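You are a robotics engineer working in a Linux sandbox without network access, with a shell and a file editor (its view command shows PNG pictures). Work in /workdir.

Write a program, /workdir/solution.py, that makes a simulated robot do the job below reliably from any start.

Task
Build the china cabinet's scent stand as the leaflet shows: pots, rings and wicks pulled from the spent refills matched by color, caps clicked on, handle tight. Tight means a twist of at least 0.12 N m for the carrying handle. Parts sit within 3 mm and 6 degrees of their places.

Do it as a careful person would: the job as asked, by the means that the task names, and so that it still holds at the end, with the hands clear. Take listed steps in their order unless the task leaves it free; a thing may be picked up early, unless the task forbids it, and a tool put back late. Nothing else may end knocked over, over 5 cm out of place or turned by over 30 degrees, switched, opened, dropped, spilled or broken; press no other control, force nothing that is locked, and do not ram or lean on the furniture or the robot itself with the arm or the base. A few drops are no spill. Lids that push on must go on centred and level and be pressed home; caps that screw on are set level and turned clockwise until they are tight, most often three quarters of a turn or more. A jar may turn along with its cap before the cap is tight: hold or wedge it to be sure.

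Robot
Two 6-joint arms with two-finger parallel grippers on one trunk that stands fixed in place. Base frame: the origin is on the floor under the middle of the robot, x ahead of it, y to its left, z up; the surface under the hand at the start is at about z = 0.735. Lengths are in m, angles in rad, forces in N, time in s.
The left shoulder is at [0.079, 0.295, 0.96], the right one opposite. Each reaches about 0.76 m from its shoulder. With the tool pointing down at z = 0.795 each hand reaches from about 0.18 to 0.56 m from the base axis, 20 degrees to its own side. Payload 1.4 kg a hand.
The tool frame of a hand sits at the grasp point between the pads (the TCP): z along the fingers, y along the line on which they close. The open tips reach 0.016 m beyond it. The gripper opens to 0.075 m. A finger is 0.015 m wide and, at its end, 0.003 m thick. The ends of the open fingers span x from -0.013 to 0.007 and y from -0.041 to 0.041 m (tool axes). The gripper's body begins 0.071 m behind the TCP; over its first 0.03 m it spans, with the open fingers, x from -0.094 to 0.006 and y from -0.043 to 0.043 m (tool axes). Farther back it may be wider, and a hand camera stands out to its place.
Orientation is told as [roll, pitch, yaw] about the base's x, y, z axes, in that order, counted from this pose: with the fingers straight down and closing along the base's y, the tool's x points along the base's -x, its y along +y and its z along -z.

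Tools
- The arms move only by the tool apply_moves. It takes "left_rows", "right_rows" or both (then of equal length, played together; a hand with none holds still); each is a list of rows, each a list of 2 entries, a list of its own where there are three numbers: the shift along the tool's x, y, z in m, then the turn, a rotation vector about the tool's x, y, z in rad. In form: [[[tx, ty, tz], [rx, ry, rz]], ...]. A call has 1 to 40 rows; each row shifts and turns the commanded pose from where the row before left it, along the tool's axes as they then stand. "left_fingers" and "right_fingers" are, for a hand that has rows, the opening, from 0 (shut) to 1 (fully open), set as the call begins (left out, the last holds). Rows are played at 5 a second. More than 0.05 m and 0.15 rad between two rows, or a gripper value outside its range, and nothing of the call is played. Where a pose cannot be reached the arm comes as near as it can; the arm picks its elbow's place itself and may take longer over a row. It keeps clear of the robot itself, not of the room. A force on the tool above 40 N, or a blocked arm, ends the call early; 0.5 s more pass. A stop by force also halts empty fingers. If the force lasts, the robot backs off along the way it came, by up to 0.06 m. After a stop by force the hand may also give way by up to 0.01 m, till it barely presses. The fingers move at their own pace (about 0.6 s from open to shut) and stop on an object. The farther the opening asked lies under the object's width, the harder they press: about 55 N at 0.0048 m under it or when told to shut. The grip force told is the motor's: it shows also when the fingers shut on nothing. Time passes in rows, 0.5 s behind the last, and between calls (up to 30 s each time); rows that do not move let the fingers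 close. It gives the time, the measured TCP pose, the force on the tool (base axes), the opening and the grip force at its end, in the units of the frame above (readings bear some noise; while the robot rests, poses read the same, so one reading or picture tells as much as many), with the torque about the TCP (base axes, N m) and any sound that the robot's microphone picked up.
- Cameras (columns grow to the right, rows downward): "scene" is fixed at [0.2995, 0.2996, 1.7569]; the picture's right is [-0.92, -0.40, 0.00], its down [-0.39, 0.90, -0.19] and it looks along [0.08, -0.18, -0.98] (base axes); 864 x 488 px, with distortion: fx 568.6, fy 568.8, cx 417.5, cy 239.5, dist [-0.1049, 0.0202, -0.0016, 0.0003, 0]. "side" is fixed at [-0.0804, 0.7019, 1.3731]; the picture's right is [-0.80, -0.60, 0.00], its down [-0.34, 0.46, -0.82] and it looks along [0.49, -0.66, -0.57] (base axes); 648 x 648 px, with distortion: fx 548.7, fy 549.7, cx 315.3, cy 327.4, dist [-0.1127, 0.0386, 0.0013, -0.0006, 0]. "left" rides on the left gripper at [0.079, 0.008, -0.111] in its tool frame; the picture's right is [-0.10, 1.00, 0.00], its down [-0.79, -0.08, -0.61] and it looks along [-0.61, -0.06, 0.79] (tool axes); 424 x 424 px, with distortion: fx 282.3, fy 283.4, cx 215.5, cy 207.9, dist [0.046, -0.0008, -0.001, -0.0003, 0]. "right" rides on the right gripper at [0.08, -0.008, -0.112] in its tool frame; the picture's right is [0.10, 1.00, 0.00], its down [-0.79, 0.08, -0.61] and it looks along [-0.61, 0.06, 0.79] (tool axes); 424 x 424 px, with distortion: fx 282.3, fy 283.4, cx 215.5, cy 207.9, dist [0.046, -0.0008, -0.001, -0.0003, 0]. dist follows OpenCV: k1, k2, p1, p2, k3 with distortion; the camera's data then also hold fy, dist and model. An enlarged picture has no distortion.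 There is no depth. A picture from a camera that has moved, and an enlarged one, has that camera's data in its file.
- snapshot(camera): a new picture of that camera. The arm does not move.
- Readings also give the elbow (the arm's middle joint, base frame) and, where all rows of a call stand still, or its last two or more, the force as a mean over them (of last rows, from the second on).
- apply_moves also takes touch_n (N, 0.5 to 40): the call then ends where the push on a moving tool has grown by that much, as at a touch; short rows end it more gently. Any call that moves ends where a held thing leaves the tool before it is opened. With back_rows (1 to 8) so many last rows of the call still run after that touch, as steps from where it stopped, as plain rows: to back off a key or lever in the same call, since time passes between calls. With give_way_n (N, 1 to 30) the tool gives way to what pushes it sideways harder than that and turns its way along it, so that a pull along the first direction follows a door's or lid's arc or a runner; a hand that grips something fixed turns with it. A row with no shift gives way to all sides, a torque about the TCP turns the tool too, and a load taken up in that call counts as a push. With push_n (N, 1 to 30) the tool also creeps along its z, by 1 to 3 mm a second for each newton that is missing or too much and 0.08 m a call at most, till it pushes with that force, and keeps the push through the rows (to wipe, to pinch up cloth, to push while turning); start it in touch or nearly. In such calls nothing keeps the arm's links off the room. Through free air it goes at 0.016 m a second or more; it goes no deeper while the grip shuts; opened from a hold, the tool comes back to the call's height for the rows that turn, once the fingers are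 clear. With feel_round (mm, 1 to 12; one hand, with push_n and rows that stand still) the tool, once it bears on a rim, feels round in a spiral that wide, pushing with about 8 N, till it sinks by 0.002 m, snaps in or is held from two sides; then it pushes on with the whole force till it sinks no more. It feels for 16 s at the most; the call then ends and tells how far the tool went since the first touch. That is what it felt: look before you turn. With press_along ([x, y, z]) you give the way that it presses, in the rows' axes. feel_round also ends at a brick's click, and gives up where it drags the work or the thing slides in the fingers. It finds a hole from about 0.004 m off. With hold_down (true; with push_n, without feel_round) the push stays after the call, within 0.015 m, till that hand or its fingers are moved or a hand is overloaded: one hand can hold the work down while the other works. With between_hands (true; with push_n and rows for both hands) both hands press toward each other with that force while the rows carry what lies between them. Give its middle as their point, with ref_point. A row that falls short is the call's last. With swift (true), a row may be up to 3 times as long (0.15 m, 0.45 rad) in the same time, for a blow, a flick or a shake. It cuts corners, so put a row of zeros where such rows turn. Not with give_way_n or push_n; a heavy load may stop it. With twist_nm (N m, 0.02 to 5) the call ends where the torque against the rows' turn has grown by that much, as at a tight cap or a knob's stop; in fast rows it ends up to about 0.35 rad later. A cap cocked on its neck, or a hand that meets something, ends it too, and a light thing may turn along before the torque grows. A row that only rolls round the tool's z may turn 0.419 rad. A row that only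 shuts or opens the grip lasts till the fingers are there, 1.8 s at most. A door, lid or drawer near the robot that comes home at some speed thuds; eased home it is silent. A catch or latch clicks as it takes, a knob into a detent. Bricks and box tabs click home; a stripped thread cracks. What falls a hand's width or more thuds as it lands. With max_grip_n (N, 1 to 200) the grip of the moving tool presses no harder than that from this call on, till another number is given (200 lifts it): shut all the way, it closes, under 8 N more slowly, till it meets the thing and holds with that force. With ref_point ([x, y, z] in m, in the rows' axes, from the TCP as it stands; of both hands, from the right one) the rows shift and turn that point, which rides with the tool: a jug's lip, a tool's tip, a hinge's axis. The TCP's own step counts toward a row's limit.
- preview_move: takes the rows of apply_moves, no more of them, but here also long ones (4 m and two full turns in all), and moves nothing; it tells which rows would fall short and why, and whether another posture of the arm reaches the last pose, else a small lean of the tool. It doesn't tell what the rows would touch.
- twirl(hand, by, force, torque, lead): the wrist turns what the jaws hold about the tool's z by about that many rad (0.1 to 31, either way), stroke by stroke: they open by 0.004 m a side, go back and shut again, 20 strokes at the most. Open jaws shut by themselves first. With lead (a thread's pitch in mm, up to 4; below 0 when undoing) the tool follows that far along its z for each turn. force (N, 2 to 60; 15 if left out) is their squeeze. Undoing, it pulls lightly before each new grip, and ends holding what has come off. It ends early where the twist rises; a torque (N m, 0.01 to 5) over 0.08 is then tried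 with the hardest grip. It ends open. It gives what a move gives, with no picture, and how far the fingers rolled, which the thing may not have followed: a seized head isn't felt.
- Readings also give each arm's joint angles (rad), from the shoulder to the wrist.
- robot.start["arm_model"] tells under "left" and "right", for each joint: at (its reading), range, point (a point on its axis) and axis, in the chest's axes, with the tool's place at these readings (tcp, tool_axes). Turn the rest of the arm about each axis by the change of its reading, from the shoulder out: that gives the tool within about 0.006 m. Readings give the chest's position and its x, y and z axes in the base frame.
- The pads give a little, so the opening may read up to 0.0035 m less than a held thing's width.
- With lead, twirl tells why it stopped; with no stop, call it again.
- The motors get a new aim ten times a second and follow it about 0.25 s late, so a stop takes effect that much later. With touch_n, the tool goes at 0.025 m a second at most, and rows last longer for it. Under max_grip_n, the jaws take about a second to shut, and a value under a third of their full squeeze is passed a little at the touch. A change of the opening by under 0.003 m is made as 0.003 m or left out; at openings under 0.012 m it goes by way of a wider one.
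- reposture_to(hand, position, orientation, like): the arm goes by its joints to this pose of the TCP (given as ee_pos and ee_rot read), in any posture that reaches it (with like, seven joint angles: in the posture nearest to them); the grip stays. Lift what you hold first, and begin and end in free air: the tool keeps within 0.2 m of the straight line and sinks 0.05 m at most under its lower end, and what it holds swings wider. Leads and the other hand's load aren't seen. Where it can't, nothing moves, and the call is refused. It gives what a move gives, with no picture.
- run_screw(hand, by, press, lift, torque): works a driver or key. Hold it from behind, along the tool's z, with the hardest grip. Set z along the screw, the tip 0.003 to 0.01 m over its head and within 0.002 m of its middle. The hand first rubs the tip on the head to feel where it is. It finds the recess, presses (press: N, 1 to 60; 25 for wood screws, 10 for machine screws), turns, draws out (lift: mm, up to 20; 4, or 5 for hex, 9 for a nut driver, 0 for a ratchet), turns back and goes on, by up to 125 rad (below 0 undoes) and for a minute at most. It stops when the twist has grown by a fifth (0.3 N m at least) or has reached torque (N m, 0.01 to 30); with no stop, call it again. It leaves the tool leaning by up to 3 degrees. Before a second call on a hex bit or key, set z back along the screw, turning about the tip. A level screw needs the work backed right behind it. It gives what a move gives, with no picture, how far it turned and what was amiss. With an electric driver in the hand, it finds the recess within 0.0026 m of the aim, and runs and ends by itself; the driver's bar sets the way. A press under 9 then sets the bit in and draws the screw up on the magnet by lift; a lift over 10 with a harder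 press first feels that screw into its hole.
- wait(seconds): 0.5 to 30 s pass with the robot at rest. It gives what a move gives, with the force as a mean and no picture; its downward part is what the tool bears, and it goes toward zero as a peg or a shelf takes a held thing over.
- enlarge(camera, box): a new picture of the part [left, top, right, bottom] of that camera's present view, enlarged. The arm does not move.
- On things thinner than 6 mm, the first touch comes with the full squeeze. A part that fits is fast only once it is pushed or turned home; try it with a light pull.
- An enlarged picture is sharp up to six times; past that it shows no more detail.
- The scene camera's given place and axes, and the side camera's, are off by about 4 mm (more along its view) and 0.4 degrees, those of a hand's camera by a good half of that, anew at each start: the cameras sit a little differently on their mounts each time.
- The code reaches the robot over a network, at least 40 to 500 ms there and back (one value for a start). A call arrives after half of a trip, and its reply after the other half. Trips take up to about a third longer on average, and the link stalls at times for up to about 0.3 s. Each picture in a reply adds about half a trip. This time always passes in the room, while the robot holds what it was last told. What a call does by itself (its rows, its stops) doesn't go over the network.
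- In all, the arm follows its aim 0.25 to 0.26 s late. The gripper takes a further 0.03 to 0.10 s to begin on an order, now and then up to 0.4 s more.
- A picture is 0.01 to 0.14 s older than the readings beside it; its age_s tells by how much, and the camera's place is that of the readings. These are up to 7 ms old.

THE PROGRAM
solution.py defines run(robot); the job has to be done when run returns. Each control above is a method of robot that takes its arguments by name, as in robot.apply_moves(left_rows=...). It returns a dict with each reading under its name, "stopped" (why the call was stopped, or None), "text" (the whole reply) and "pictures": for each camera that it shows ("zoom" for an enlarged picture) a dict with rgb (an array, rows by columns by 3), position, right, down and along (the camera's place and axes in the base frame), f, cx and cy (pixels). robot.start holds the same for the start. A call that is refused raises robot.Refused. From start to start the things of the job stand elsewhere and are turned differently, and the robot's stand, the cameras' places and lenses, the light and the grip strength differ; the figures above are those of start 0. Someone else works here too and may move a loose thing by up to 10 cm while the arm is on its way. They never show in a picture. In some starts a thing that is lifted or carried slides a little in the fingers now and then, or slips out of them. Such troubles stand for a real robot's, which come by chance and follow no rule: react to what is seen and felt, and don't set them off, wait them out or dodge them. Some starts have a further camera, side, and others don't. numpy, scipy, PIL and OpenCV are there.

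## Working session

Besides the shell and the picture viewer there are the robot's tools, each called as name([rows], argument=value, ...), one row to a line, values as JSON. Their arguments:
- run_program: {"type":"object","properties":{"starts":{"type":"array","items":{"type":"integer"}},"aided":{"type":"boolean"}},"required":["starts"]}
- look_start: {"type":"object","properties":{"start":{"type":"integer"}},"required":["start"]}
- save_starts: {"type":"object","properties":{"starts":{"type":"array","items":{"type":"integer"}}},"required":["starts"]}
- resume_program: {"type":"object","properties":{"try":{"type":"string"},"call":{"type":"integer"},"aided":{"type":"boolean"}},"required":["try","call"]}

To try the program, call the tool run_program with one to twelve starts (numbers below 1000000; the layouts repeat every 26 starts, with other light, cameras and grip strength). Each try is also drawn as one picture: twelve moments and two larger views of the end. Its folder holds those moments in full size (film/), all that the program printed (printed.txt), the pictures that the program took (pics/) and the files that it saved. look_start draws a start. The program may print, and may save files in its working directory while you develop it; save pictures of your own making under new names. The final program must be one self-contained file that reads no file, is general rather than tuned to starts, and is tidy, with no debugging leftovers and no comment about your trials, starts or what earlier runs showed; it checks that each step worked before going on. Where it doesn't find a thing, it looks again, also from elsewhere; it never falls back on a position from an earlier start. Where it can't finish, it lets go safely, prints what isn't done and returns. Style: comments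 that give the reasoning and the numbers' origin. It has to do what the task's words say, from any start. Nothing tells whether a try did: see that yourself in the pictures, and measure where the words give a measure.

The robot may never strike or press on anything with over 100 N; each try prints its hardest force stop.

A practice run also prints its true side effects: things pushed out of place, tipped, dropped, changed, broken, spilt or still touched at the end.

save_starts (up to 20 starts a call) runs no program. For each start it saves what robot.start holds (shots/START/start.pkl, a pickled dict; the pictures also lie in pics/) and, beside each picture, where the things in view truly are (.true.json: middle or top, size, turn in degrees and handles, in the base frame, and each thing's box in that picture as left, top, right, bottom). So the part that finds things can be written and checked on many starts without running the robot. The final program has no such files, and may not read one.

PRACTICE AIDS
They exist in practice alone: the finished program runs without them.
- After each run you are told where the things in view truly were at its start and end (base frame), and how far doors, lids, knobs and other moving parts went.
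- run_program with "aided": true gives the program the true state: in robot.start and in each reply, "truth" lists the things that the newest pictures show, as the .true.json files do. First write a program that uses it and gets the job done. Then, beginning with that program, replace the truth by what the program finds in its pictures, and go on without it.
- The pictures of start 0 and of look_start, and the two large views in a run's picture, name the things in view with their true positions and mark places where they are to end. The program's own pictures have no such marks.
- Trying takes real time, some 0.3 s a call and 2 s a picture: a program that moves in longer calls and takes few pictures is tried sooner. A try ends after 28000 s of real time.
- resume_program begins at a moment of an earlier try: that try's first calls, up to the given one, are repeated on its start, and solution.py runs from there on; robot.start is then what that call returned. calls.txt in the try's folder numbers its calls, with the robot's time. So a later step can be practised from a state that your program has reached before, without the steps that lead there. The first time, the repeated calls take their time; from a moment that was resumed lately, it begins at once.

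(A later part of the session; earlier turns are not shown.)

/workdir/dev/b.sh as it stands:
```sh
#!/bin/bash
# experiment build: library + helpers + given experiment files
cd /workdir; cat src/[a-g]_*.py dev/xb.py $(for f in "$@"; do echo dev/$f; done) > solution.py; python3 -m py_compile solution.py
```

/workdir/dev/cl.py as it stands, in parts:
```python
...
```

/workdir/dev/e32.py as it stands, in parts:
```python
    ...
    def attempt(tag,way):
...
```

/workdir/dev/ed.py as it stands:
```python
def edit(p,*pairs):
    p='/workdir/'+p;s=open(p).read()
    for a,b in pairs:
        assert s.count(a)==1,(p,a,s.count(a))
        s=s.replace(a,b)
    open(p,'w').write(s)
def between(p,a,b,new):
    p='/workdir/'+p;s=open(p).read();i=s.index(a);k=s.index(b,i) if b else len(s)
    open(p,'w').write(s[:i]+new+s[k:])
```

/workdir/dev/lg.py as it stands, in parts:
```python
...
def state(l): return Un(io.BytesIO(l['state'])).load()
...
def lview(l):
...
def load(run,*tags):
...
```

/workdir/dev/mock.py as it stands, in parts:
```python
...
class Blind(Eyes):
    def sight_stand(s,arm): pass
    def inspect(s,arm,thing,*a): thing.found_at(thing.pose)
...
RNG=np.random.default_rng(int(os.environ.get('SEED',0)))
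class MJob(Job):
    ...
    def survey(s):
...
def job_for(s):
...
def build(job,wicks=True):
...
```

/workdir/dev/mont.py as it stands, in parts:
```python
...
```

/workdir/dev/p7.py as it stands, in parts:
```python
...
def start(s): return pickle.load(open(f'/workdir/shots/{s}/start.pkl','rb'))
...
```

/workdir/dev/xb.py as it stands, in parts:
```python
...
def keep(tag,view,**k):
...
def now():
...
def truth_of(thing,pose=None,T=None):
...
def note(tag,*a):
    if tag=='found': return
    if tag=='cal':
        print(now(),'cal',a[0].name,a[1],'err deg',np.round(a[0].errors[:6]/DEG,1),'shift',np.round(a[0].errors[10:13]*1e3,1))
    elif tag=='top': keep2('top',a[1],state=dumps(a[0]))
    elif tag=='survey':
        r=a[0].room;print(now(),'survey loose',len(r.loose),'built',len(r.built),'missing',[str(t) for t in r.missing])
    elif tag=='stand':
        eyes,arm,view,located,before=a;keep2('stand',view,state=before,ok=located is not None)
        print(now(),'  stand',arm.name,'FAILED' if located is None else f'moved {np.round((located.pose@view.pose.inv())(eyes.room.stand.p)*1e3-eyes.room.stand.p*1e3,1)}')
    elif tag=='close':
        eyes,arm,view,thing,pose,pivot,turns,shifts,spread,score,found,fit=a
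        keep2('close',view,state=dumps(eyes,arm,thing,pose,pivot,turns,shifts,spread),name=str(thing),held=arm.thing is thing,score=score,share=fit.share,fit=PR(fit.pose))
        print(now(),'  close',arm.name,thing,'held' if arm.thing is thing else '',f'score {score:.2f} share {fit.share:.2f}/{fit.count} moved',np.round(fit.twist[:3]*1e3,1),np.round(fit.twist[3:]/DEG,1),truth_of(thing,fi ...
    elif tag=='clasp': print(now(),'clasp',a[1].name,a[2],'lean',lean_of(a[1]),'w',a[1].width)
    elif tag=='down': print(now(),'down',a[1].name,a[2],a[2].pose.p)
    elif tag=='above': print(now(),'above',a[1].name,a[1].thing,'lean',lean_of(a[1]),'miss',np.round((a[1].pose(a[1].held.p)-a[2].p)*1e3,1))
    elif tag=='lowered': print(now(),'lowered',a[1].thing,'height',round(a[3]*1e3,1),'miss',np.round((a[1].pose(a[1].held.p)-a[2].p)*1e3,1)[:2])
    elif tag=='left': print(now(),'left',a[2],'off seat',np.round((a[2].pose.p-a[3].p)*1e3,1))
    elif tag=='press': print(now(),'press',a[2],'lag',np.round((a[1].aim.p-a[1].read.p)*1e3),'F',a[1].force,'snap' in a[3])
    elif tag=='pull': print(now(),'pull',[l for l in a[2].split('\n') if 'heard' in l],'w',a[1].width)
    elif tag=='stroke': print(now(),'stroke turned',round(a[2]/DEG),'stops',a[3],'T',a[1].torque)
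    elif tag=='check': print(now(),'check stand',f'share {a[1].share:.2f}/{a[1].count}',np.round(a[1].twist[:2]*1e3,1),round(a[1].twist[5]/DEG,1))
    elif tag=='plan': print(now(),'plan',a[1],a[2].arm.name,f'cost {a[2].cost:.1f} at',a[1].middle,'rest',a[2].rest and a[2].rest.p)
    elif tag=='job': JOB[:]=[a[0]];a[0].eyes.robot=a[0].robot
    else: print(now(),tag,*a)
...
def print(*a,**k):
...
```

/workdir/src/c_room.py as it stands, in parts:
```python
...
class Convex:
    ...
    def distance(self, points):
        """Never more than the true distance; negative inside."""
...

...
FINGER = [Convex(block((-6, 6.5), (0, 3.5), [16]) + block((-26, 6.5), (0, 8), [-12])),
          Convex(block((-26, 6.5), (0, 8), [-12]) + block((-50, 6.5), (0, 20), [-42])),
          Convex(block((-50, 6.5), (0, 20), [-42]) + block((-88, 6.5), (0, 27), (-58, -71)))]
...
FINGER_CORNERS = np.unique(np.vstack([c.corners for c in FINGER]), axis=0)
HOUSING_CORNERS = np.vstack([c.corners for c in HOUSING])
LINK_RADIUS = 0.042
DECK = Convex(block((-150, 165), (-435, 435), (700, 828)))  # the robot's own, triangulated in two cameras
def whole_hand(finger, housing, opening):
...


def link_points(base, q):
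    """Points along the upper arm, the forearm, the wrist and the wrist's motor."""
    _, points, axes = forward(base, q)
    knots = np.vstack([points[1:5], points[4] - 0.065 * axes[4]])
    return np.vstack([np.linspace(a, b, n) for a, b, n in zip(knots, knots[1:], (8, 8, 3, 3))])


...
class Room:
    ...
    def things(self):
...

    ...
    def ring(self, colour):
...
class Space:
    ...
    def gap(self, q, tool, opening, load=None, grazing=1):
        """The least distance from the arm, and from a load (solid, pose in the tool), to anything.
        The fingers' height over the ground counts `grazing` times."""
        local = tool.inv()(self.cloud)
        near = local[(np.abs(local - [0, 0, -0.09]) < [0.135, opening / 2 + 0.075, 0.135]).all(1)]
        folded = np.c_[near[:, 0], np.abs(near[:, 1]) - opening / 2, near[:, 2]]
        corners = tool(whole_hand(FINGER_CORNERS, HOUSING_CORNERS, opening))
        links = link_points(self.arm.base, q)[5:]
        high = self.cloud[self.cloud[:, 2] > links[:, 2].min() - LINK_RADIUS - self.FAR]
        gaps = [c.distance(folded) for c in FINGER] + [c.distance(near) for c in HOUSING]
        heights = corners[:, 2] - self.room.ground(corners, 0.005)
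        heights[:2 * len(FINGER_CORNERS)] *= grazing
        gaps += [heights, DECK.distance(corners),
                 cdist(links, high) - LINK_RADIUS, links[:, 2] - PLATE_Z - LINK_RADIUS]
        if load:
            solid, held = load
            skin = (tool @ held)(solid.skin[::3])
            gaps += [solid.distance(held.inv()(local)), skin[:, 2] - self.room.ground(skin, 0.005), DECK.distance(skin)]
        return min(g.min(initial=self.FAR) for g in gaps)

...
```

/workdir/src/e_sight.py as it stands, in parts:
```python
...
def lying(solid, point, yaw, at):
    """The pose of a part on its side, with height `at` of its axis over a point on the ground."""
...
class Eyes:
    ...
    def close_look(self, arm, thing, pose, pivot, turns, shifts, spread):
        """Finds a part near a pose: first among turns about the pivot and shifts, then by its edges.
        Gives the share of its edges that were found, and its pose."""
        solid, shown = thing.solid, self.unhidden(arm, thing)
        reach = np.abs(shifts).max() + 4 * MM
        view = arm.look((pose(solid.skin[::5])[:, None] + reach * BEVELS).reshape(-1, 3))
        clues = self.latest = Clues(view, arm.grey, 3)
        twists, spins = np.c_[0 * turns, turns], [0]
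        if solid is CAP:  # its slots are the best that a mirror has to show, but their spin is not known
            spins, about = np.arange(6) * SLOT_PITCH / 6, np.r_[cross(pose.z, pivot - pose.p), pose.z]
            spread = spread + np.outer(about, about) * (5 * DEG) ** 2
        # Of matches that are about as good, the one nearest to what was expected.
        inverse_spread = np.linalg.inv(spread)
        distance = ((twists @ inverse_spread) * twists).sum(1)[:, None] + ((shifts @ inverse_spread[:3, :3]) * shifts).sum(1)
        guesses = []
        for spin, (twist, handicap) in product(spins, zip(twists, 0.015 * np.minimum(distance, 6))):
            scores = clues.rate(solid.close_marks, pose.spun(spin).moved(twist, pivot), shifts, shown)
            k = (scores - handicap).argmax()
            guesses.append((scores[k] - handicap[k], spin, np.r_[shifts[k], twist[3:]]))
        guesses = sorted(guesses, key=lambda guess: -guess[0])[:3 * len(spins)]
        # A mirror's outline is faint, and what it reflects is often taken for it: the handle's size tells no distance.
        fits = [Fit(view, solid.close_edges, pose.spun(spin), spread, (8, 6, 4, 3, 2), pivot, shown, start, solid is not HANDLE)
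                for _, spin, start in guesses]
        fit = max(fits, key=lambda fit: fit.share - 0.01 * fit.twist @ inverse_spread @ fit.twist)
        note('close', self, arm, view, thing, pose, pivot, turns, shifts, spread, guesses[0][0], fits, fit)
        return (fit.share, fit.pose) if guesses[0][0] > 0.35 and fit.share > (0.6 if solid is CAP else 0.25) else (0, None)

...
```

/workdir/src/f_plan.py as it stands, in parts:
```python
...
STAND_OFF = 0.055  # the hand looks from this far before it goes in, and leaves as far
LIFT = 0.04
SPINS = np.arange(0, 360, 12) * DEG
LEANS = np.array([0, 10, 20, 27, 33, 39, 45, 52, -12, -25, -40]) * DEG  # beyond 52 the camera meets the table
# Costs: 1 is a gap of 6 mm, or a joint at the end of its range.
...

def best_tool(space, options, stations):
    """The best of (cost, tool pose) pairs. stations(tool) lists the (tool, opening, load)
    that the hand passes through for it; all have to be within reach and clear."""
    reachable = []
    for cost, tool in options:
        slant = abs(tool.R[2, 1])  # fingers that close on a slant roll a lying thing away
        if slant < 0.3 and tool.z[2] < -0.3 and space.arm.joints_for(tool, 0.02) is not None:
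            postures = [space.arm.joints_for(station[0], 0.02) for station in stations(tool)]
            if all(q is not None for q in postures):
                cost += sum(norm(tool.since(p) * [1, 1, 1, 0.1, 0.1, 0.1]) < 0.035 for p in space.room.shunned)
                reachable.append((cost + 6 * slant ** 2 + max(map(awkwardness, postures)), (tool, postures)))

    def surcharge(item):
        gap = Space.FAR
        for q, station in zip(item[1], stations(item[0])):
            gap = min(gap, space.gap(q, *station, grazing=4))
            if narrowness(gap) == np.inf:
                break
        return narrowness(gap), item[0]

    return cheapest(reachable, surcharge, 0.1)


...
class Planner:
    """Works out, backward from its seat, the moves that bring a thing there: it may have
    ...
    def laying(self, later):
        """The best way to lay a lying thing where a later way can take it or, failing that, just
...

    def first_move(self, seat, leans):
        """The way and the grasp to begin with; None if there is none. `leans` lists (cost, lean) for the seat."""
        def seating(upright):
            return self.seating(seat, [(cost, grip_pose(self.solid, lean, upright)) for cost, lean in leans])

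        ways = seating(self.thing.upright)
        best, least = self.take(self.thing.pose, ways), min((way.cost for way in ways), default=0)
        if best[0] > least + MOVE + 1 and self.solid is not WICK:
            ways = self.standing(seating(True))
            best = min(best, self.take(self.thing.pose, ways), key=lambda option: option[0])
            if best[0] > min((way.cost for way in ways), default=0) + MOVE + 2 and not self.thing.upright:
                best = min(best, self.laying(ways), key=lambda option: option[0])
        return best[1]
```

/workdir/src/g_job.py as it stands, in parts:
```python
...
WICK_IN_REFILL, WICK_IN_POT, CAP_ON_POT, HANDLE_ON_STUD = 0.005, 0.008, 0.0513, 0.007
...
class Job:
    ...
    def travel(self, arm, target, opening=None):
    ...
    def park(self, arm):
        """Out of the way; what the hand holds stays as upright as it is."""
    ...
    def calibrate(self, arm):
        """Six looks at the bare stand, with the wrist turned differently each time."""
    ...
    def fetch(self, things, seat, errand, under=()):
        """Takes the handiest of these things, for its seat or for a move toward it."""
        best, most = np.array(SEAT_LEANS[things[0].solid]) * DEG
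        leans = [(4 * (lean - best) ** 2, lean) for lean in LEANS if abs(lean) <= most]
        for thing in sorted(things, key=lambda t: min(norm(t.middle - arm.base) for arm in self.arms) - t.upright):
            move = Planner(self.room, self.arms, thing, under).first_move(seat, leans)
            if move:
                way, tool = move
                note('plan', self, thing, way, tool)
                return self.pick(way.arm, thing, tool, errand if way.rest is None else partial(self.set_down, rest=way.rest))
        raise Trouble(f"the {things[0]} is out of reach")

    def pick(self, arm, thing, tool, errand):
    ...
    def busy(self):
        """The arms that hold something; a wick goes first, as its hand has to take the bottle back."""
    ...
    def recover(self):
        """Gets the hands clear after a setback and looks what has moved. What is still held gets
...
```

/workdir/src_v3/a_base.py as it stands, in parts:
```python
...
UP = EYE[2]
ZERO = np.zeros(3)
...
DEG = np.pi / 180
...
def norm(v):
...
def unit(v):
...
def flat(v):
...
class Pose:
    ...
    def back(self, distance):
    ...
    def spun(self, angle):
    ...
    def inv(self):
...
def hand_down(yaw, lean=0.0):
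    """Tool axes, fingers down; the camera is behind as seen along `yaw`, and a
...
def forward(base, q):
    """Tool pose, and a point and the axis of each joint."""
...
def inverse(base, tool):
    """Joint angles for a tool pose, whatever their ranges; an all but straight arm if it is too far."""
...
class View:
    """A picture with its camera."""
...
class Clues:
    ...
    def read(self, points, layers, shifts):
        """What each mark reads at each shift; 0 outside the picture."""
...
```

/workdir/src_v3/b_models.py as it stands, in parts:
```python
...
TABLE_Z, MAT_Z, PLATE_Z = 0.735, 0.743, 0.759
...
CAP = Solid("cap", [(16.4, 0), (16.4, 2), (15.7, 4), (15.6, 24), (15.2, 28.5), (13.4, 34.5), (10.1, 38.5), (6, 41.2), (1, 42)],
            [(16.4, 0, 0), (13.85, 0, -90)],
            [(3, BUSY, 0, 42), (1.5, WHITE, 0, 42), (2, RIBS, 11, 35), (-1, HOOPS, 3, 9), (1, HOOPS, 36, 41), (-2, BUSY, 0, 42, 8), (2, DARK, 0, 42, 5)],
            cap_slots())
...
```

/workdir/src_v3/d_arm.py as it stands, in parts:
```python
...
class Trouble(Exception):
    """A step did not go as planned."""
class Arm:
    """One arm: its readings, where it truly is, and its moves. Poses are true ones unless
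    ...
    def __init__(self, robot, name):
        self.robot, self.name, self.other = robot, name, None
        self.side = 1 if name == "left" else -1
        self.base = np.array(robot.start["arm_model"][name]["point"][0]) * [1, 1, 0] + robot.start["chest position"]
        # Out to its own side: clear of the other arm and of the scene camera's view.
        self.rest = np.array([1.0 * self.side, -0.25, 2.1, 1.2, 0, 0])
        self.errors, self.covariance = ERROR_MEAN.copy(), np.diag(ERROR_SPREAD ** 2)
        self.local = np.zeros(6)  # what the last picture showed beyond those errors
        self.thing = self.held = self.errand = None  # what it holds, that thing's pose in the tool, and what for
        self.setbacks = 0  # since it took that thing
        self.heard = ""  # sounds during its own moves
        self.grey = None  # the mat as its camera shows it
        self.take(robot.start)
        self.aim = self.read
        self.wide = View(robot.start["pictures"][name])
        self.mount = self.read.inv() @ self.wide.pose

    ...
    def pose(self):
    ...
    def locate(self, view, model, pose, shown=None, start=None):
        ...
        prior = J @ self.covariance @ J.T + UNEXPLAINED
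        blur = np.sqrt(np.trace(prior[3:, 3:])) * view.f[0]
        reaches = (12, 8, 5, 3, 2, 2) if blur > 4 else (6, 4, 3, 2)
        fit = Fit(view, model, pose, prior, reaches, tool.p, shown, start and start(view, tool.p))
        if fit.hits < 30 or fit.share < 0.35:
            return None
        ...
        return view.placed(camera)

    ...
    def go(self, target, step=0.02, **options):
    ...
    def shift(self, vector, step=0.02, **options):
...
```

```bash
cd /workdir; python3 - <<'EOF'
exec(open('/workdir/dev/lg.py').read())
base=np.array([.06,.3,.96]);way=pickle.load(open('/tmp/way.pkl','rb'))
def d(q):
    tool,points,axes=forward(base,q);C=tool(whole_hand(FINGER_CORNERS,HOUSING_CORNERS,.05))
    up=link_points(base,q)[:8];col=base-np.outer(np.linspace(0,.13,6),UP)
    return np.round([cdist(C,up).min(),cdist(C,col).min()],3)
print('rest',d(np.array([1,-.25,2.1,1.2,0,0])),'stop',d(np.array([0.813,-0.449,2.304,1.346,0.0718,0.04])))
for q in way[:40:3]: print(q.round(2),d(q))
for q in ([-0.602,0.222,2.461,-0.646,0.9548,0.3],[0.998,-0.243,2.094,1.119,0.8428,0.405],[1,-.25,2.1,1.47,0,0],[1,-.25,2.1,1.47,0,1.5],[1,-.25,2.1,1.47,1,0]): print(q,d(np.array(q)))
EOF
```

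```text
rest [0.08  0.125] stop [0.038 0.094]
[ 1.   -0.25  2.1   1.2   0.   -0.  ] [0.08  0.125]
[ 0.96 -0.28  2.14  1.22  0.01  0.01] [0.072 0.118]
[ 0.93 -0.32  2.17  1.24  0.03  0.01] [0.063 0.112]
[ 0.9  -0.35  2.21  1.27  0.04  0.02] [0.056 0.107]
[ 0.87 -0.39  2.25  1.29  0.05  0.02] [0.049 0.103]
[ 0.83 -0.42  2.28  1.32  0.06  0.03] [0.043 0.1  ]
[ 0.8  -0.46  2.32  1.34  0.07  0.03] [0.037 0.091]
[ 0.75 -0.48  2.35  1.34  0.09  0.04] [0.034 0.084]
[ 0.69 -0.5   2.39  1.32  0.11  0.05] [0.029 0.079]
[ 0.63 -0.49  2.41  1.27  0.13  0.07] [0.025 0.078]
[ 0.57 -0.48  2.42  1.23  0.14  0.08] [0.022 0.069]
[ 0.51 -0.47  2.44  1.18  0.16  0.09] [0.024 0.061]
[ 0.46 -0.45  2.45  1.12  0.18  0.1 ] [0.026 0.054]
[ 0.4  -0.43  2.46  1.07  0.19  0.11] [0.022 0.049]
[-0.602, 0.222, 2.461, -0.646, 0.9548, 0.3] [0.228 0.266]
[0.998, -0.243, 2.094, 1.119, 0.8428, 0.405] [0.093 0.125]
[1, -0.25, 2.1, 1.47, 0, 0] [0.06  0.114]
[1, -0.25, 2.1, 1.47, 0, 1.5] [0.116 0.135]
[1, -0.25, 2.1, 1.47, 1, 0] [0.067 0.161]
```

```bash
cd /workdir; cat > /tmp/p3.py <<'EOF'
exec(open('/workdir/dev/ed.py').read())
edit('src/c_room.py',
("        links = link_points(self.arm.base, q)[5:]\n","        links = link_points(self.arm.base, q)\n        own, links = np.vstack([links[:8], self.arm.base - np.outer((0.04, 0.08, 0.12), UP)]), links[5:]\n"),
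("        gaps += [heights, DECK.distance(corners),\n","        gaps += [heights, DECK.distance(corners), cdist(corners, own) - LINK_RADIUS,\n"))
edit('src/d_arm.py',
("""                self.aim = self.read
                raise Trouble(f"the {self.name} arm stopped""","""                note('stop', self, reply["text"], rows, poses)
                self.aim = self.read
                raise Trouble(f"the {self.name} arm stopped"""))
edit('src/f_plan.py',
("def best_tool(space, options, stations):","def best_tool(space, options, stations, gripping=True):"),
("        slant = abs(tool.R[2, 1])  # fingers","        slant = abs(tool.R[2, 1]) * gripping  # fingers"),
("    def first_move(self, seat, leans):",'''    def raking(self):
        """For a lying thing that is too far to grip: an arm, the pose in which its fingers lie
        over the thing with their tips behind it, and the stroke that draws it nearer. Rolled
        to the side, the hand can lie flatter and so reaches up to 5 cm farther."""
        middle, skin, plans = self.thing.middle, self.thing.pose(self.solid.skin), []
        for arm, space in self.spaces.items():
            out, options = unit(flat(middle - arm.base)), []
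            behind = min(((skin - middle) @ out).max(), 0.022)
            for lean, roll, more in product(range(42, 73, 5), (0, 45, -45, 90, -90), (0.006, 0, -0.005)):
                axes = hand_down(np.arctan2(out[1], out[0]), lean * DEG)
                tool = Pose(middle + (behind + more) * out + UP * 0.04, axes).spun(roll * DEG).back(0.016)
                for _ in range(6):  # down until it touches
                    tool = tool + UP * -finger_gaps(tool.inv()(skin), RAKE_OPENING).min()
                options.append((lean / 20 - 200 * more, tool))
            stroke = -0.04 * out
            cost, tool = best_tool(space, options, lambda tool: [(tool + shift, RAKE_OPENING, None) for shift in
                                                                 (ZERO, stroke, UP * 0.025, stroke + UP * 0.025)], False)
            plans.append((cost, tool and (arm, tool, stroke)))
        return min(plans, key=lambda plan: plan[0])[1]

    def first_move(self, seat, leans):'''),
("LIFT = 0.04\n","LIFT = 0.04\nRAKE_OPENING = 0.013  # the fingers make a groove that a cap stays in\n"))
edit('src/c_room.py',
("def link_points(",'''def finger_gaps(points, opening):
    """Distances from points in the tool frame to the fingers."""
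    folded = np.c_[points[:, 0], np.abs(points[:, 1]) - opening / 2, points[:, 2]]
    return np.concatenate([c.distance(folded) for c in FINGER])


def link_points('''),
("        folded = np.c_[near[:, 0], np.abs(near[:, 1]) - opening / 2, near[:, 2]]\n",""),
("gaps = [c.distance(folded) for c in FINGER] + [","gaps = [finger_gaps(near, opening)] + ["))
edit('src/g_job.py',
('''        raise Trouble(f"the {things[0]} is out of reach")
''','''        for thing in things:
            stroke = not thing.upright and Planner(self.room, self.arms, thing).raking()
            if stroke:
                return self.rake(thing, *stroke)
        raise Trouble(f"the {things[0]} is out of reach")

    def rake(self, thing, arm, tool, stroke):
        """Lays the fingers on a thing with a newton or two and draws it toward the robot."""
        expected, self.stale = thing.middle, True
        self.park(arm.other)
        self.travel(arm, tool + (UP * 0.025 + stroke), RAKE_OPENING)
        with suppress(Trouble):  # the fingers may hide too much of it
            self.eyes.inspect(arm, thing)
        tool = tool + flat(thing.middle - expected)
        note('rake', arm.name, thing, expected, thing.middle, tool.z)
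        arm.go(tool + UP * 0.025, 0.01)
        arm.go(tool + UP * -0.008, 0.006)
        arm.shift(stroke, 0.006)
        arm.shift(UP * 0.035)
'''))
edit('dev/xb.py',("    elif tag=='job':","    elif tag=='stop': print(now(),'STOP',a[0].name,a[0].q,len(a[2]),inverse(a[0].base,a[3][-1]),[l for l in a[1].split('\\n') if 'reach' in l or 'stop' in l])\n    elif tag=='job':"))
EOF
python3 /tmp/p3.py; cat > dev/q32.py <<'EOF'
# coverage of far lying caps
import sys;A=sys.argv[1:];sys.argv=['','x']
exec(open('/workdir/dev/mock.py').read().split("if __name__")[0])
for s in map(int,A):
    job=job_for(s);build(job);r=job.room
    caps=[t for t in r.loose if t.solid is CAP];cap=caps[0]
    for c in caps[1:]: r.loose.remove(c)
    print('layout',s,'stand',r.stand.p,'mat',r.mat.p,'leaflet',r.leaflet.p)
    for x in np.arange(r.mat.p[0]+.18,r.leaflet.p[0]-.005,.025):
        row=''
        for y in r.mat.p[1]+np.arange(-.3,.31,.05):
            cap.pose=lying(CAP,np.array([x,y,TABLE_Z]),RNG.random()*6.3,.021)
            P=Planner(r,job.arms,cap)
            if P.laying([]) [1]: row+='g '
            else:
                k=P.raking();row+=f"{k[0].name[0].upper()} " if k else '. '
        print(f'{x:.3f}',row,flush=True)
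EOF
export OMP_NUM_THREADS=1; (timeout 550 python3 dev/q32.py 11 4 > /tmp/a.txt 2>&1 & timeout 550 python3 dev/q32.py 9 13 > /tmp/b.txt 2>&1; wait); cat /tmp/a.txt /tmp/b.txt
```

```text
layout 11 stand [0.422 0.092 0.759] mat [0.442 0.091 0.743] leaflet [0.71  0.094 0.735]
0.622 g g g g g R R L g g g g g 
0.647 g g g g g g g g g g g g g 
layout 9 stand [0.479 0.039 0.759] mat [0.498 0.038 0.743] leaflet [0.795 0.005 0.735]
0.678 g g g g g g R L g g g g g 
0.703 g g g g g R R g g g g g g 
0.728 g g g g R . . L g g g g g 
0.753 g R R R R . . . L L L g g 
0.778 R R R R . . . . . . L L L 
layout 13 stand [0.533 0.05  0.759] mat [0.552 0.048 0.743] leaflet [0.843 0.179 0.735]
0.732 g g g R R . . L g g g g g 
0.757 R R R R R . . . L L L L L 
0.782 R R R R . . . . L L L L L 
0.807 R . . . . . . . . . L L L 
0.832 . . . . . . . . . . . . . 
```

```bash
cd /workdir; cat > dev/e33.py <<'EOF'
def main(robot):
    LIMIT[:]=[260,700]
    job=Job(robot);job.survey();r=job.room
    for arm in job.arms: job.calibrate(arm)
    far=lambda t: min(norm(flat(t.middle-a.base)) for a in job.arms)
    def show():
        cap=max([t for t in r.loose if t.solid is CAP and not t.upright],key=far)
        builtins.print(now(),'cap',cap.middle,round(far(cap),3),truth_of(cap,T=robot.snapshot(camera='scene')['truth']));return cap
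    for i in range(4):
        job.survey();cap=show()
        if i and Planner(r,job.arms,cap).first_move(r.ring('red')+UP*CAP_ON_POT,[(0,10*DEG),(0,20*DEG)]):
            try:
                job.fetch([cap],r.ring('red')+UP*CAP_ON_POT,job.cap_pot)
                for a in job.busy(): a.errand(a);builtins.print('moved');return
            except Trouble as e: print('Setback',e);job.recover()
            continue
        k=Planner(r,job.arms,cap).raking()
        if not k: builtins.print('no rake');break
        play=Arm.play
        def logged(arm,aims,*a,**kw):
            play(arm,aims,*a,**kw)
            if arm is k[0] and not arm.parked:
                T=robot.snapshot(camera=arm.name);keep('rk',View(T['pictures'][arm.name]));print('  tool',arm.pose.p,arm.force,truth_of(cap,T=T['truth']))
        Arm.play=logged
        try: job.rake(cap,*k)
        except Trouble as e: print('Setback',e);job.recover()
        Arm.play=play
EOF
dev/b.sh e33.py; python3 - <<'EOF'
import pickle,numpy as np
P=pickle.load(open('/workdir/dev/parts.pkl','rb'))
for s in range(26):
    for k,c,p,R in P[s]:
        m=p+R[:,2]*.021
        if k=='CAP' and m[2]<.756: print(s,m.round(3),round(np.hypot(m[0]-.06,abs(m[1])-.3),3),round(np.degrees(np.arctan2(R[1,2],R[0,2]))))
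EOF
```

```text
2 [ 0.641 -0.125  0.752] 0.607 180
4 [0.64  0.118 0.752] 0.608 45
7 [ 0.663 -0.006  0.752] 0.671 150
9 [0.717 0.232 0.752] 0.66 120
9 [ 0.726 -0.068  0.752] 0.705 120
10 [0.663 0.358 0.752] 0.606 -90
10 [0.647 0.054 0.752] 0.637 105
12 [ 0.592 -0.073  0.752] 0.578 -75
18 [0.693 0.154 0.752] 0.65 75
18 [0.659 0.007 0.752] 0.667 -30
19 [0.723 0.191 0.752] 0.672 30
22 [ 0.632 -0.113  0.752] 0.602 -165
24 [0.725 0.444 0.752] 0.681 -45
```

run_program(starts=[9,35,18,19], aided=true)

```text
start 9: the program ran to its end; ended at 179 s after 88 calls; force stops 0; side effects: none; picture: runs/030_start9/film.png
truly, at the start (base frame, m): yellow scent pot middle [0.419, -0.113, 0.773], turned -37.0 degrees; yellow wick middle [0.415, 0.282, 0.788], turned -99.0 degrees; purple scent pot middle [0.427, 0.177, 0.773], turned -93.0 degrees; purple wick middle [0.415, -0.188, 0.788], turned -93.0 degrees; red scent pot middle [0.485, -0.098, 0.773], turned -90.0 degrees; red wick middle [0.49, 0.377, 0.788], turned -87.0 degrees; green scent pot middle [0.509, 0.204, 0.773], turned -136.0 degrees; green wick middle [0.49, -0.283, 0.788], turned -81.0 degrees; pierced cap middle [0.718, 0.242, 0.751], turned 35.0 degrees; pierced cap middle [0.727, -0.058, 0.751], turned -149.0 degrees; pierced cap middle [0.634, 0.291, 0.759], turned 170.0 degrees; pierced cap middle [0.642, -0.149, 0.759], turned -154.0 degrees; carrying handle middle [0.615, 0.047, 0.808], turned 0.0 degrees; lilac refill bottle middle [0.415, -0.188, 0.773], turned -93.0 degrees; pine refill bottle middle [0.49, -0.283, 0.773], turned -81.0 degrees; lemon refill bottle middle [0.415, 0.282, 0.773], turned -99.0 degrees
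truly, at the end (base frame, m): yellow scent pot middle [0.419, -0.113, 0.773], turned -37.0 degrees; yellow wick middle [0.415, 0.282, 0.788], turned -99.0 degrees; purple scent pot middle [0.427, 0.177, 0.773], turned -93.0 degrees; purple wick middle [0.415, -0.188, 0.788], turned -93.0 degrees; red scent pot middle [0.485, -0.098, 0.773], turned -90.0 degrees; red wick middle [0.49, 0.377, 0.788], turned -87.0 degrees; green scent pot middle [0.509, 0.204, 0.773], turned -136.0 degrees; green wick middle [0.49, -0.283, 0.788], turned -81.0 degrees; pierced cap middle [0.718, 0.242, 0.751], turned 35.0 degrees; pierced cap middle [0.391, -0.273, 0.759], turned 45.0 degrees; pierced cap middle [0.634, 0.289, 0.759], turned -106.0 degrees; pierced cap middle [0.641, -0.147, 0.759], turned 121.0 degrees; carrying handle middle [0.615, 0.047, 0.808], turned 0.0 degrees; lilac refill bottle middle [0.415, -0.188, 0.773], turned -93.0 degrees; pine refill bottle middle [0.49, -0.283, 0.773], turned -81.0 degrees; lemon refill bottle middle [0.415, 0.282, 0.773], turned -99.0 degrees
[  38 t   76 r  113 c  26] cap [ 0.7217 -0.0562  0.7514] 0.705 est-true [-5.3  1.8  0.4] tilt 90.0/90 yaw 120/-149.0
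[  57 t  109 r  158 c  36] cap [ 0.7148 -0.0582  0.7514] 0.698 est-true [-5.2  2.8  0.4] tilt 90.0/90 yaw 120/-150.0
[  75 t  142 r  200 c  46] cap [ 0.6852 -0.0739  0.7514] 0.665 est-true [-5.8  2.1  0.4] tilt 90.0/90 yaw 120/27.0
moved

start 35: the program ran to its end; ended at 147 s after 71 calls; force stops 0; side effects: none; picture: runs/030_start35/film.png
truly, at the start (base frame, m): yellow scent pot middle [0.419, -0.113, 0.773], turned -37.0 degrees; yellow wick middle [0.415, 0.282, 0.788], turned -99.0 degrees; purple scent pot middle [0.427, 0.177, 0.773], turned -93.0 degrees; purple wick middle [0.415, -0.188, 0.788], turned -93.0 degrees; red scent pot middle [0.485, -0.098, 0.773], turned -90.0 degrees; red wick middle [0.49, 0.377, 0.788], turned -87.0 degrees; green scent pot middle [0.509, 0.204, 0.773], turned -136.0 degrees; green wick middle [0.49, -0.283, 0.788], turned -81.0 degrees; pierced cap middle [0.718, 0.242, 0.751], turned 35.0 degrees; pierced cap middle [0.727, -0.058, 0.751], turned -149.0 degrees; pierced cap middle [0.634, 0.291, 0.759], turned 170.0 degrees; pierced cap middle [0.642, -0.149, 0.759], turned -154.0 degrees; carrying handle middle [0.615, 0.047, 0.808], turned 0.0 degrees; lemon refill bottle middle [0.415, 0.282, 0.773], turned -99.0 degrees; cherry refill bottle middle [0.49, 0.377, 0.773], turned -87.0 degrees; pine refill bottle middle [0.49, -0.283, 0.773], turned -81.0 degrees
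truly, at the end (base frame, m): yellow scent pot middle [0.419, -0.113, 0.773], turned -37.0 degrees; yellow wick middle [0.415, 0.282, 0.788], turned -99.0 degrees; purple scent pot middle [0.427, 0.177, 0.773], turned -93.0 degrees; purple wick middle [0.415, -0.188, 0.788], turned -93.0 degrees; red scent pot middle [0.485, -0.098, 0.773], turned -90.0 degrees; red wick middle [0.49, 0.377, 0.788], turned -87.0 degrees; green scent pot middle [0.509, 0.204, 0.773], turned -136.0 degrees; green wick middle [0.49, -0.283, 0.788], turned -81.0 degrees; pierced cap middle [0.718, 0.242, 0.751], turned 35.0 degrees; pierced cap middle [0.384, -0.308, 0.759], turned 29.0 degrees; pierced cap middle [0.634, 0.289, 0.759], turned -106.0 degrees; pierced cap middle [0.641, -0.147, 0.759], turned 121.0 degrees; carrying handle middle [0.615, 0.047, 0.808], turned 0.0 degrees; pine refill bottle middle [0.49, -0.283, 0.773], turned -81.0 degrees; lilac refill bottle middle [0.415, -0.188, 0.773], turned -93.0 degrees; lemon refill bottle middle [0.415, 0.282, 0.773], turned -99.0 degrees
[  38 t   75 r  113 c  26] cap [ 0.7256 -0.0672  0.7514] 0.705 est-true [-1.4 -9.2  0.4] tilt 90.0/90 yaw 120/-149.0
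[  57 t  108 r  161 c  36] cap [ 0.7079 -0.0771  0.7514] 0.685 est-true [-1.1 -9.1  0.4] tilt 90.0/90 yaw 120/28.0
moved

start 18: the program ran to its end; ended at 141 s after 71 calls; force stops 0; side effects: none; picture: runs/030_start18/film.png
truly, at the start (base frame, m): yellow scent pot middle [0.327, -0.125, 0.773], turned -134.0 degrees; yellow wick middle [0.365, 0.232, 0.788], turned -99.0 degrees; purple scent pot middle [0.35, 0.142, 0.773], turned -90.0 degrees; purple wick middle [0.365, -0.238, 0.788], turned -93.0 degrees; red scent pot middle [0.483, -0.146, 0.773], turned -124.0 degrees; red wick middle [0.44, 0.327, 0.788], turned -87.0 degrees; green scent pot middle [0.471, 0.14, 0.773], turned 9.0 degrees; green wick middle [0.44, -0.333, 0.788], turned -81.0 degrees; pierced cap middle [0.533, 0.142, 0.759], turned 157.0 degrees; pierced cap middle [0.658, 0.007, 0.751], turned -120.0 degrees; pierced cap middle [0.694, 0.155, 0.751], turned 168.0 degrees; pierced cap middle [0.571, -0.213, 0.759], turned 85.0 degrees; carrying handle middle [0.565, -0.003, 0.808], turned 0.0 degrees; lemon refill bottle middle [0.365, 0.232, 0.773], turned -99.0 degrees; lilac refill bottle middle [0.365, -0.238, 0.773], turned -93.0 degrees; marble scent stand middle [0.43, -0.003, 0.758], turned -90.0 degrees
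truly, at the end (base frame, m): yellow scent pot middle [0.327, -0.125, 0.773], turned -134.0 degrees; yellow wick middle [0.365, 0.232, 0.788], turned -99.0 degrees; purple scent pot middle [0.35, 0.142, 0.773], turned -90.0 degrees; purple wick middle [0.365, -0.238, 0.788], turned -93.0 degrees; red scent pot middle [0.483, -0.146, 0.773], turned -124.0 degrees; red wick middle [0.44, 0.327, 0.788], turned -87.0 degrees; green scent pot middle [0.471, 0.14, 0.773], turned 9.0 degrees; green wick middle [0.44, -0.333, 0.788], turned -81.0 degrees; pierced cap middle [0.533, 0.142, 0.759], turned 157.0 degrees; pierced cap middle [0.649, 0.015, 0.751], turned -120.0 degrees; pierced cap middle [0.547, 0.354, 0.759], turned -152.0 degrees; pierced cap middle [0.571, -0.213, 0.759], turned 85.0 degrees; carrying handle middle [0.565, -0.003, 0.808], turned 0.0 degrees; cherry refill bottle middle [0.44, 0.327, 0.773], turned -87.0 degrees; lemon refill bottle middle [0.365, 0.232, 0.773], turned -99.0 degrees; pink napkin middle [0.623, 0.494, 0.764], its own corners [[0.515, 0.559, 0.747], [0.592, 0.487, 0.736], [0.704, 0.442, 0.736], [0.634, 0.537, 0.756]], 15% lying open
[  38 t   73 r  110 c  25] cap [0.6578 0.0106 0.7514] 0.664 est-true [-0.2  3.6  0.4] tilt 90.0/90 yaw -30/-120.0
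[  57 t  104 r  153 c  34] cap [0.6962 0.1583 0.7514] 0.652 est-true [2.2 3.3 0.4] tilt 90.0/90 yaw 75/168.0
moved

start 19: the program ran to its end; ended at 183 s after 91 calls; force stops 0; side effects: none; picture: runs/030_start19/film.png
truly, at the start (base frame, m): yellow scent pot middle [0.366, -0.032, 0.773], turned -173.0 degrees; yellow wick middle [0.415, 0.332, 0.788], turned -99.0 degrees; purple scent pot middle [0.367, 0.255, 0.773], turned -48.0 degrees; purple wick middle [0.415, -0.138, 0.788], turned -93.0 degrees; red scent pot middle [0.471, -0.063, 0.773], turned 5.0 degrees; red wick middle [0.49, 0.427, 0.788], turned -87.0 degrees; green scent pot middle [0.546, 0.217, 0.773], turned 106.0 degrees; green wick middle [0.49, -0.233, 0.788], turned -81.0 degrees; pierced cap middle [0.725, 0.188, 0.751], turned 116.0 degrees; pierced cap middle [0.614, -0.068, 0.759], turned -145.0 degrees; pierced cap middle [0.567, 0.283, 0.759], turned 158.0 degrees; pierced cap middle [0.629, -0.171, 0.759], turned -41.0 degrees; carrying handle middle [0.615, 0.097, 0.808], turned 0.0 degrees; lilac refill bottle middle [0.415, -0.138, 0.773], turned -93.0 degrees; lemon refill bottle middle [0.415, 0.332, 0.773], turned -99.0 degrees; marble scent stand middle [0.48, 0.097, 0.758], turned -90.0 degrees
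truly, at the end (base frame, m): yellow scent pot middle [0.366, -0.032, 0.773], turned -173.0 degrees; yellow wick middle [0.415, 0.332, 0.788], turned -99.0 degrees; purple scent pot middle [0.367, 0.255, 0.773], turned -48.0 degrees; purple wick middle [0.415, -0.138, 0.788], turned -93.0 degrees; red scent pot middle [0.471, -0.063, 0.773], turned 5.0 degrees; red wick middle [0.49, 0.427, 0.788], turned -87.0 degrees; green scent pot middle [0.546, 0.217, 0.773], turned 106.0 degrees; green wick middle [0.49, -0.233, 0.788], turned -81.0 degrees; pierced cap middle [0.415, 0.429, 0.759], turned -167.0 degrees; pierced cap middle [0.617, -0.073, 0.759], turned -57.0 degrees; pierced cap middle [0.567, 0.282, 0.759], turned -118.0 degrees; pierced cap middle [0.628, -0.171, 0.759], turned -125.0 degrees; carrying handle middle [0.615, 0.097, 0.808], turned 0.0 degrees; lemon refill bottle middle [0.415, 0.332, 0.773], turned -99.0 degrees; cherry refill bottle middle [0.49, 0.427, 0.773], turned -87.0 degrees; marble scent stand middle [0.48, 0.097, 0.758], turned -90.0 degrees
[  38 t   76 r  111 c  25] cap [0.717  0.194  0.7514] 0.665 est-true [-8.   6.   0.4] tilt 90.0/90 yaw 30/116.0
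[  57 t  108 r  156 c  35] cap [0.6894 0.2038 0.7514] 0.637 est-true [-10.6   6.8   0.4] tilt 90.0/90 yaw 15/110.0
[  75 t  140 r  200 c  47] cap [0.6805 0.2058 0.7514] 0.628 est-true [-10.5   6.8   0.4] tilt 90.0/90 yaw 15/111.0
moved
```

```bash
cd /workdir; grep " cal " runs/028_start117/notes.txt | cut -c1-150; grep "stand right" runs/028_start117/notes.txt | head -12 | cut -c1-100; python3 dev/cl.py 028_start117 2 1.0 252 264; cp pics/m1.png pics/m2.png;  python3 dev/cl.py 028_start108 2 1.0 443 457; python3 -c "
import cv2,numpy as np
cv2.imwrite('/workdir/pics/m1.png',np.hstack([cv2.imread('/workdir/pics/m2.png'),cv2.imread('/workdir/pics/m1.png')]))"
```

```text
[  19 t   44 r   87 c  20] cal left 6 err deg [ 1.2 -0.7 -0.7 -1.3  1.6  0.1] shift [-5.8  4.4 -1.3]
[  32 t   69 r  109 c  20] cal right 6 err deg [ 0.5 -1.  -0.7 -2.9  1.7 -4.6] shift [-8.4 11.1 -1.2]
[ 111 t  175 r  270 c  43]   stand right moved [ 1.2 -2.6 -0.5]
[ 114 t  178 r  275 c  44]   stand right moved [ 0.3 -0.5 -0.2]
[ 125 t  186 r  290 c  44]   stand right moved [ 0.7  0.6 -2.3]
[ 252 t  391 r  652 c  77]   stand right FAILED
[ 264 t  416 r  712 c  86]   stand right moved [-1.2  2.8  1.5]
[ 267 t  418 r  717 c  86]   stand right moved [-0.8  0.9 -0.5]
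[ 281 t  430 r  741 c  86]   stand right moved [ 0.7 -0.8 -0.5]
[ 395 t  623 r 1076 c 114]   stand right moved [ 0.5 -0.1 -0.4]
[ 398 t  625 r 1080 c 114]   stand right moved [ 0.   0.3 -0.6]
[ 410 t  636 r 1105 c 115]   stand right moved [-0.5  0.8 -0. ]
```

View /workdir/pics/m1.png

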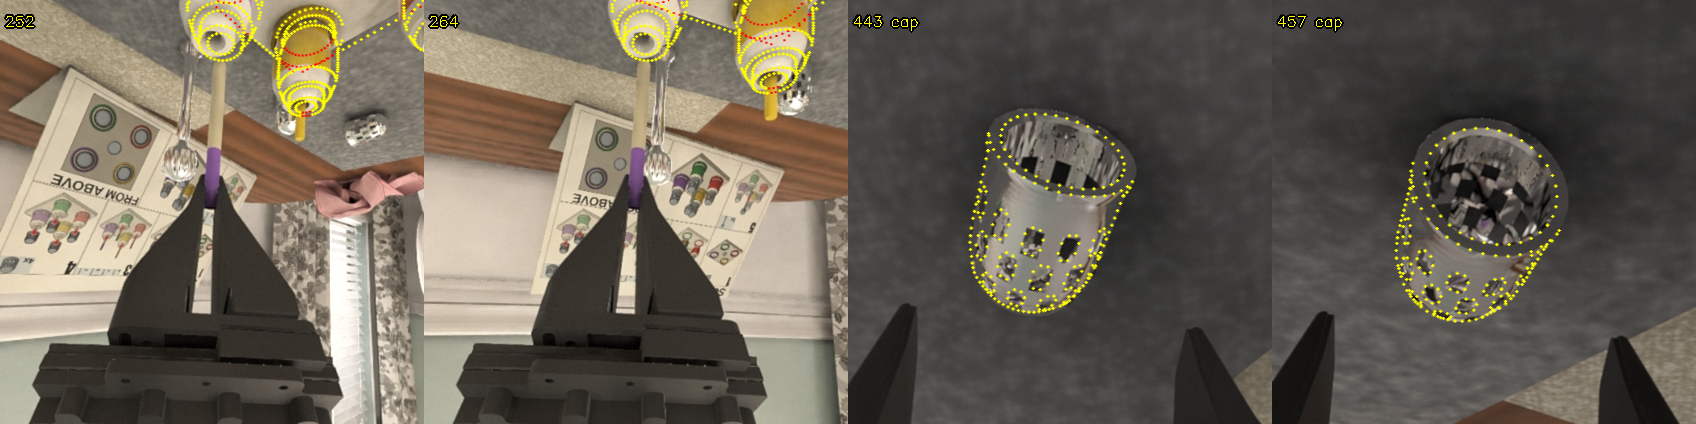

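```bash
cd /workdir; cat runs/028_*/notes.txt | grep "close.* cap" | sed -E 's/.*cap (held)? *score ([0-9.]+) share ([0-9.]+)\/([0-9]+).*/\3 \2 \4 \1/' | sort -n | awk '{a[NR]=$0} END{print NR; for(i=1;i<=22;i++) printf "%s | ",a[i]; print "";print a[int(NR/2)]}'; cat > dev/q33.py <<'EOF'
exec(open('/workdir/dev/lg.py').read())
F=Fit
class Fit(F):
    def __init__(s,view,model,pose,spread,reaches,*a):
        for rs in (reaches,(12,8,5,3,2,2)):
            F.__init__(s,view,model,pose,spread,rs,*a);print(rs,s.hits,s.count,round(s.share,2),(s.twist[:3]*1e3).round(1),(s.twist[3:]/DEG).round(2))
for l in load('028_start117','stand'):
    if l['n'] in (252,264):
        eyes,arm=state(l);v=lview(l);arm.look=lambda *a:v
        try: eyes.sight_stand(arm)
        except Trouble as e: print(e)
EOF
python3 dev/q33.py
```

```text
149
0.38 0.59 104 held | 0.51 0.74 229  | 0.53 0.90 235  | 0.57 0.75 205  | 0.57 0.82 228  | 0.63 0.81 168  | 0.65 0.82 238  | 0.66 0.73 64  | 0.68 0.92 206  | 0.69 0.85 121 held | 0.69 0.85 200  | 0.69 0.88 138 held | 0.70 0.78 197  | 0.70 0.80 228  | 0.70 0.86 205  | 0.71 0.85 112 held | 0.71 0.92 205  | 0.72 0.84 137 held | 0.73 0.77 199  | 0.73 0.79 200  | 0.73 0.80 136 held | 0.73 0.80 213  | 
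0.81 0.83 124 held
(6, 4, 3, 2) 111 344 0.32 [ 0.7 -0.5 -0.3] [-0.07 -0.09 -0.13]
(12, 8, 5, 3, 2, 2) 185 349 0.53 [ 1.3 -3.8 -0.1] [-0.41 -0.26 -0.16]
(6, 4, 3, 2) 113 171 0.66 [ 0.8 -2.  -1.2] [-0.32 -0.08 -0.15]
(12, 8, 5, 3, 2, 2) 111 172 0.65 [ 0.8 -2.  -1.2] [-0.32 -0.08 -0.15]
```

```bash
cd /workdir; grep -B2 -A4 "cap held score 0.59\|cap  score 0.90 share 0.53\|cap  score 0.75 share 0.57" runs/028_*/notes.txt | cut -c10-200 | sed 's/notes.txt//'; cat runs/028_*/notes.txt | grep "stand.*moved" | sed -E 's/.*moved \[(.*)\]/\1/' | awk '{d=sqrt($1*$1+$2*$2+$3*$3); n++; if(d>3)a++; if(d>4.5)b++; if(d>6)c++} END{print n,a,b,c}'
```

```text
start105/-[ 557 t  821 r 1361 c 174] survey loose 8 built 9 missing []
start105/-[ 557 t  821 r 1363 c 176] plan cap left cost 1.1 at [0.5166 0.2239 0.7594] rest [0.4764 0.332  0.7644]
start105/:[ 560 t  835 r 1376 c 179]   close left cap  score 0.90 share 0.53/235 moved [ 0.3 -0.6 -1.6] [ 1.9  3.9 -3.7] est-true [-3.1 -6.8 -1.2] tilt 91.6/90 yaw 41/134.0
start105/-[ 561 t  835 r 1386 c 185]   close left cap  score 0.82 share 0.65/238 moved [ 0.  -0.1 -0.2] [4.4 2.5 0.9] est-true [-3.4 -6.2  0.2] tilt 88.6/90 yaw 46/134.0
start105/-[ 566 t  849 r 1394 c 185] clasp left cap lean 11 w 0.0308
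start105/-[ 572 t  859 r 1414 c 185] down left cap [0.4809 0.3121 0.7593]
start105/-[ 580 t  863 r 1423 c 187] check stand share 0.65/851 [0.2 0.2] 0.1

start105/-[ 750 t 1122 r 1787 c 257]   close right cap  score 0.81 share 0.87/180 moved [-1.4 -1.9  2. ] [ 0.5 -0.3  3.3] est-true [-6.4 -9.8  2.4] tilt 90.6/90 yaw -132/140.0
start105/-[ 755 t 1129 r 1793 c 257] clasp right cap lean 50 w 0.0308
start105/:[ 758 t 1137 r 1807 c 259]   close right cap held score 0.59 share 0.38/104 moved [-1.8  2.5 -1. ] [ 0.7 -0.2 -1.4] est-true [ -2.5 -14.9   2. ] tilt 0.7/33 yaw -136/-43.0
start105/-[ 762 t 1144 r 1817 c 259] down right cap [ 0.4165 -0.0578  0.743 ]
start105/-[ 770 t 1148 r 1827 c 261] check stand share 0.64/660 [0.3 0.2] 0.1
start105/-[ 770 t 1148 r 1830 c 264] survey loose 6 built 11 missing []
start105/-[ 770 t 1148 r 1830 c 264] plan cap left cost 0.0 at [ 0.4187 -0.0602  0.764 ] rest None

start126/-[ 531 t  859 r 1438 c 131] survey loose 6 built 11 missing []
start126/-[ 531 t  859 r 1439 c 132] plan cap right cost 0.5 at [ 0.6318 -0.1056  0.7514] rest [ 0.4195 -0.0516  0.7637]
start126/:[ 534 t  871 r 1449 c 135]   close right cap  score 0.75 share 0.57/205 moved [-0.4 -1.7  1. ] [  0.2   2.1 -14.1] est-true [ 5.4  2.6 -2.6] tilt 88.2/78 yaw -164/-38.0
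start126/-[ 535 t  871 r 1464 c 141]   close right cap  score 0.80 share 0.79/198 moved [-6.4 -4.   3.9] [-1.4 13.3 -9.8] est-true [-0.6  0.3  0.3] tilt 77.4/78 yaw -159/-38.0
start126/-[ 538 t  884 r 1474 c 141] clasp right cap lean 32 w 0.0312
start126/-[ 544 t  894 r 1490 c 141] down right cap [ 0.4417 -0.0568  0.7588]
start126/-[ 550 t  898 r 1499 c 143] check stand share 0.73/524 [ 0.8 -0.1] -0.0
279 2  
```

```bash
cd /workdir; cat > /tmp/p4.py <<'EOF'
exec(open('/workdir/dev/ed.py').read())
edit('src/e_sight.py',
("        return (fit.share, fit.pose) if guesses[0][0] > 0.35 and fit.share > (0.6 if solid is CAP else 0.25) else (0, None)",
"""        # A cap is so full of reflections that half of any model's edges find a partner on it.
        found = fit.share > 0.5 and fit.share + guesses[0][0] > 1.34 if solid is CAP else fit.share > 0.25 and guesses[0][0] > 0.35
        return (fit.share, fit.pose) if found else (0, None)"""))
between('src/d_arm.py',"        blur = np.sqrt(np.trace","        if fit.hits < 30",'''        attempt = partial(Fit, view, model, pose, prior, pivot=tool.p, shown=shown, start=start and start(view, tool.p))
        fit = attempt((6, 4, 3, 2))
        if fit.share < 0.55 or start:
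            fit = max(fit, attempt((12, 8, 5, 3, 2, 2)), key=lambda fit: fit.share)
''')
EOF
python3 /tmp/p4.py; dev/b.sh full.py
```

```text
(no output)
```

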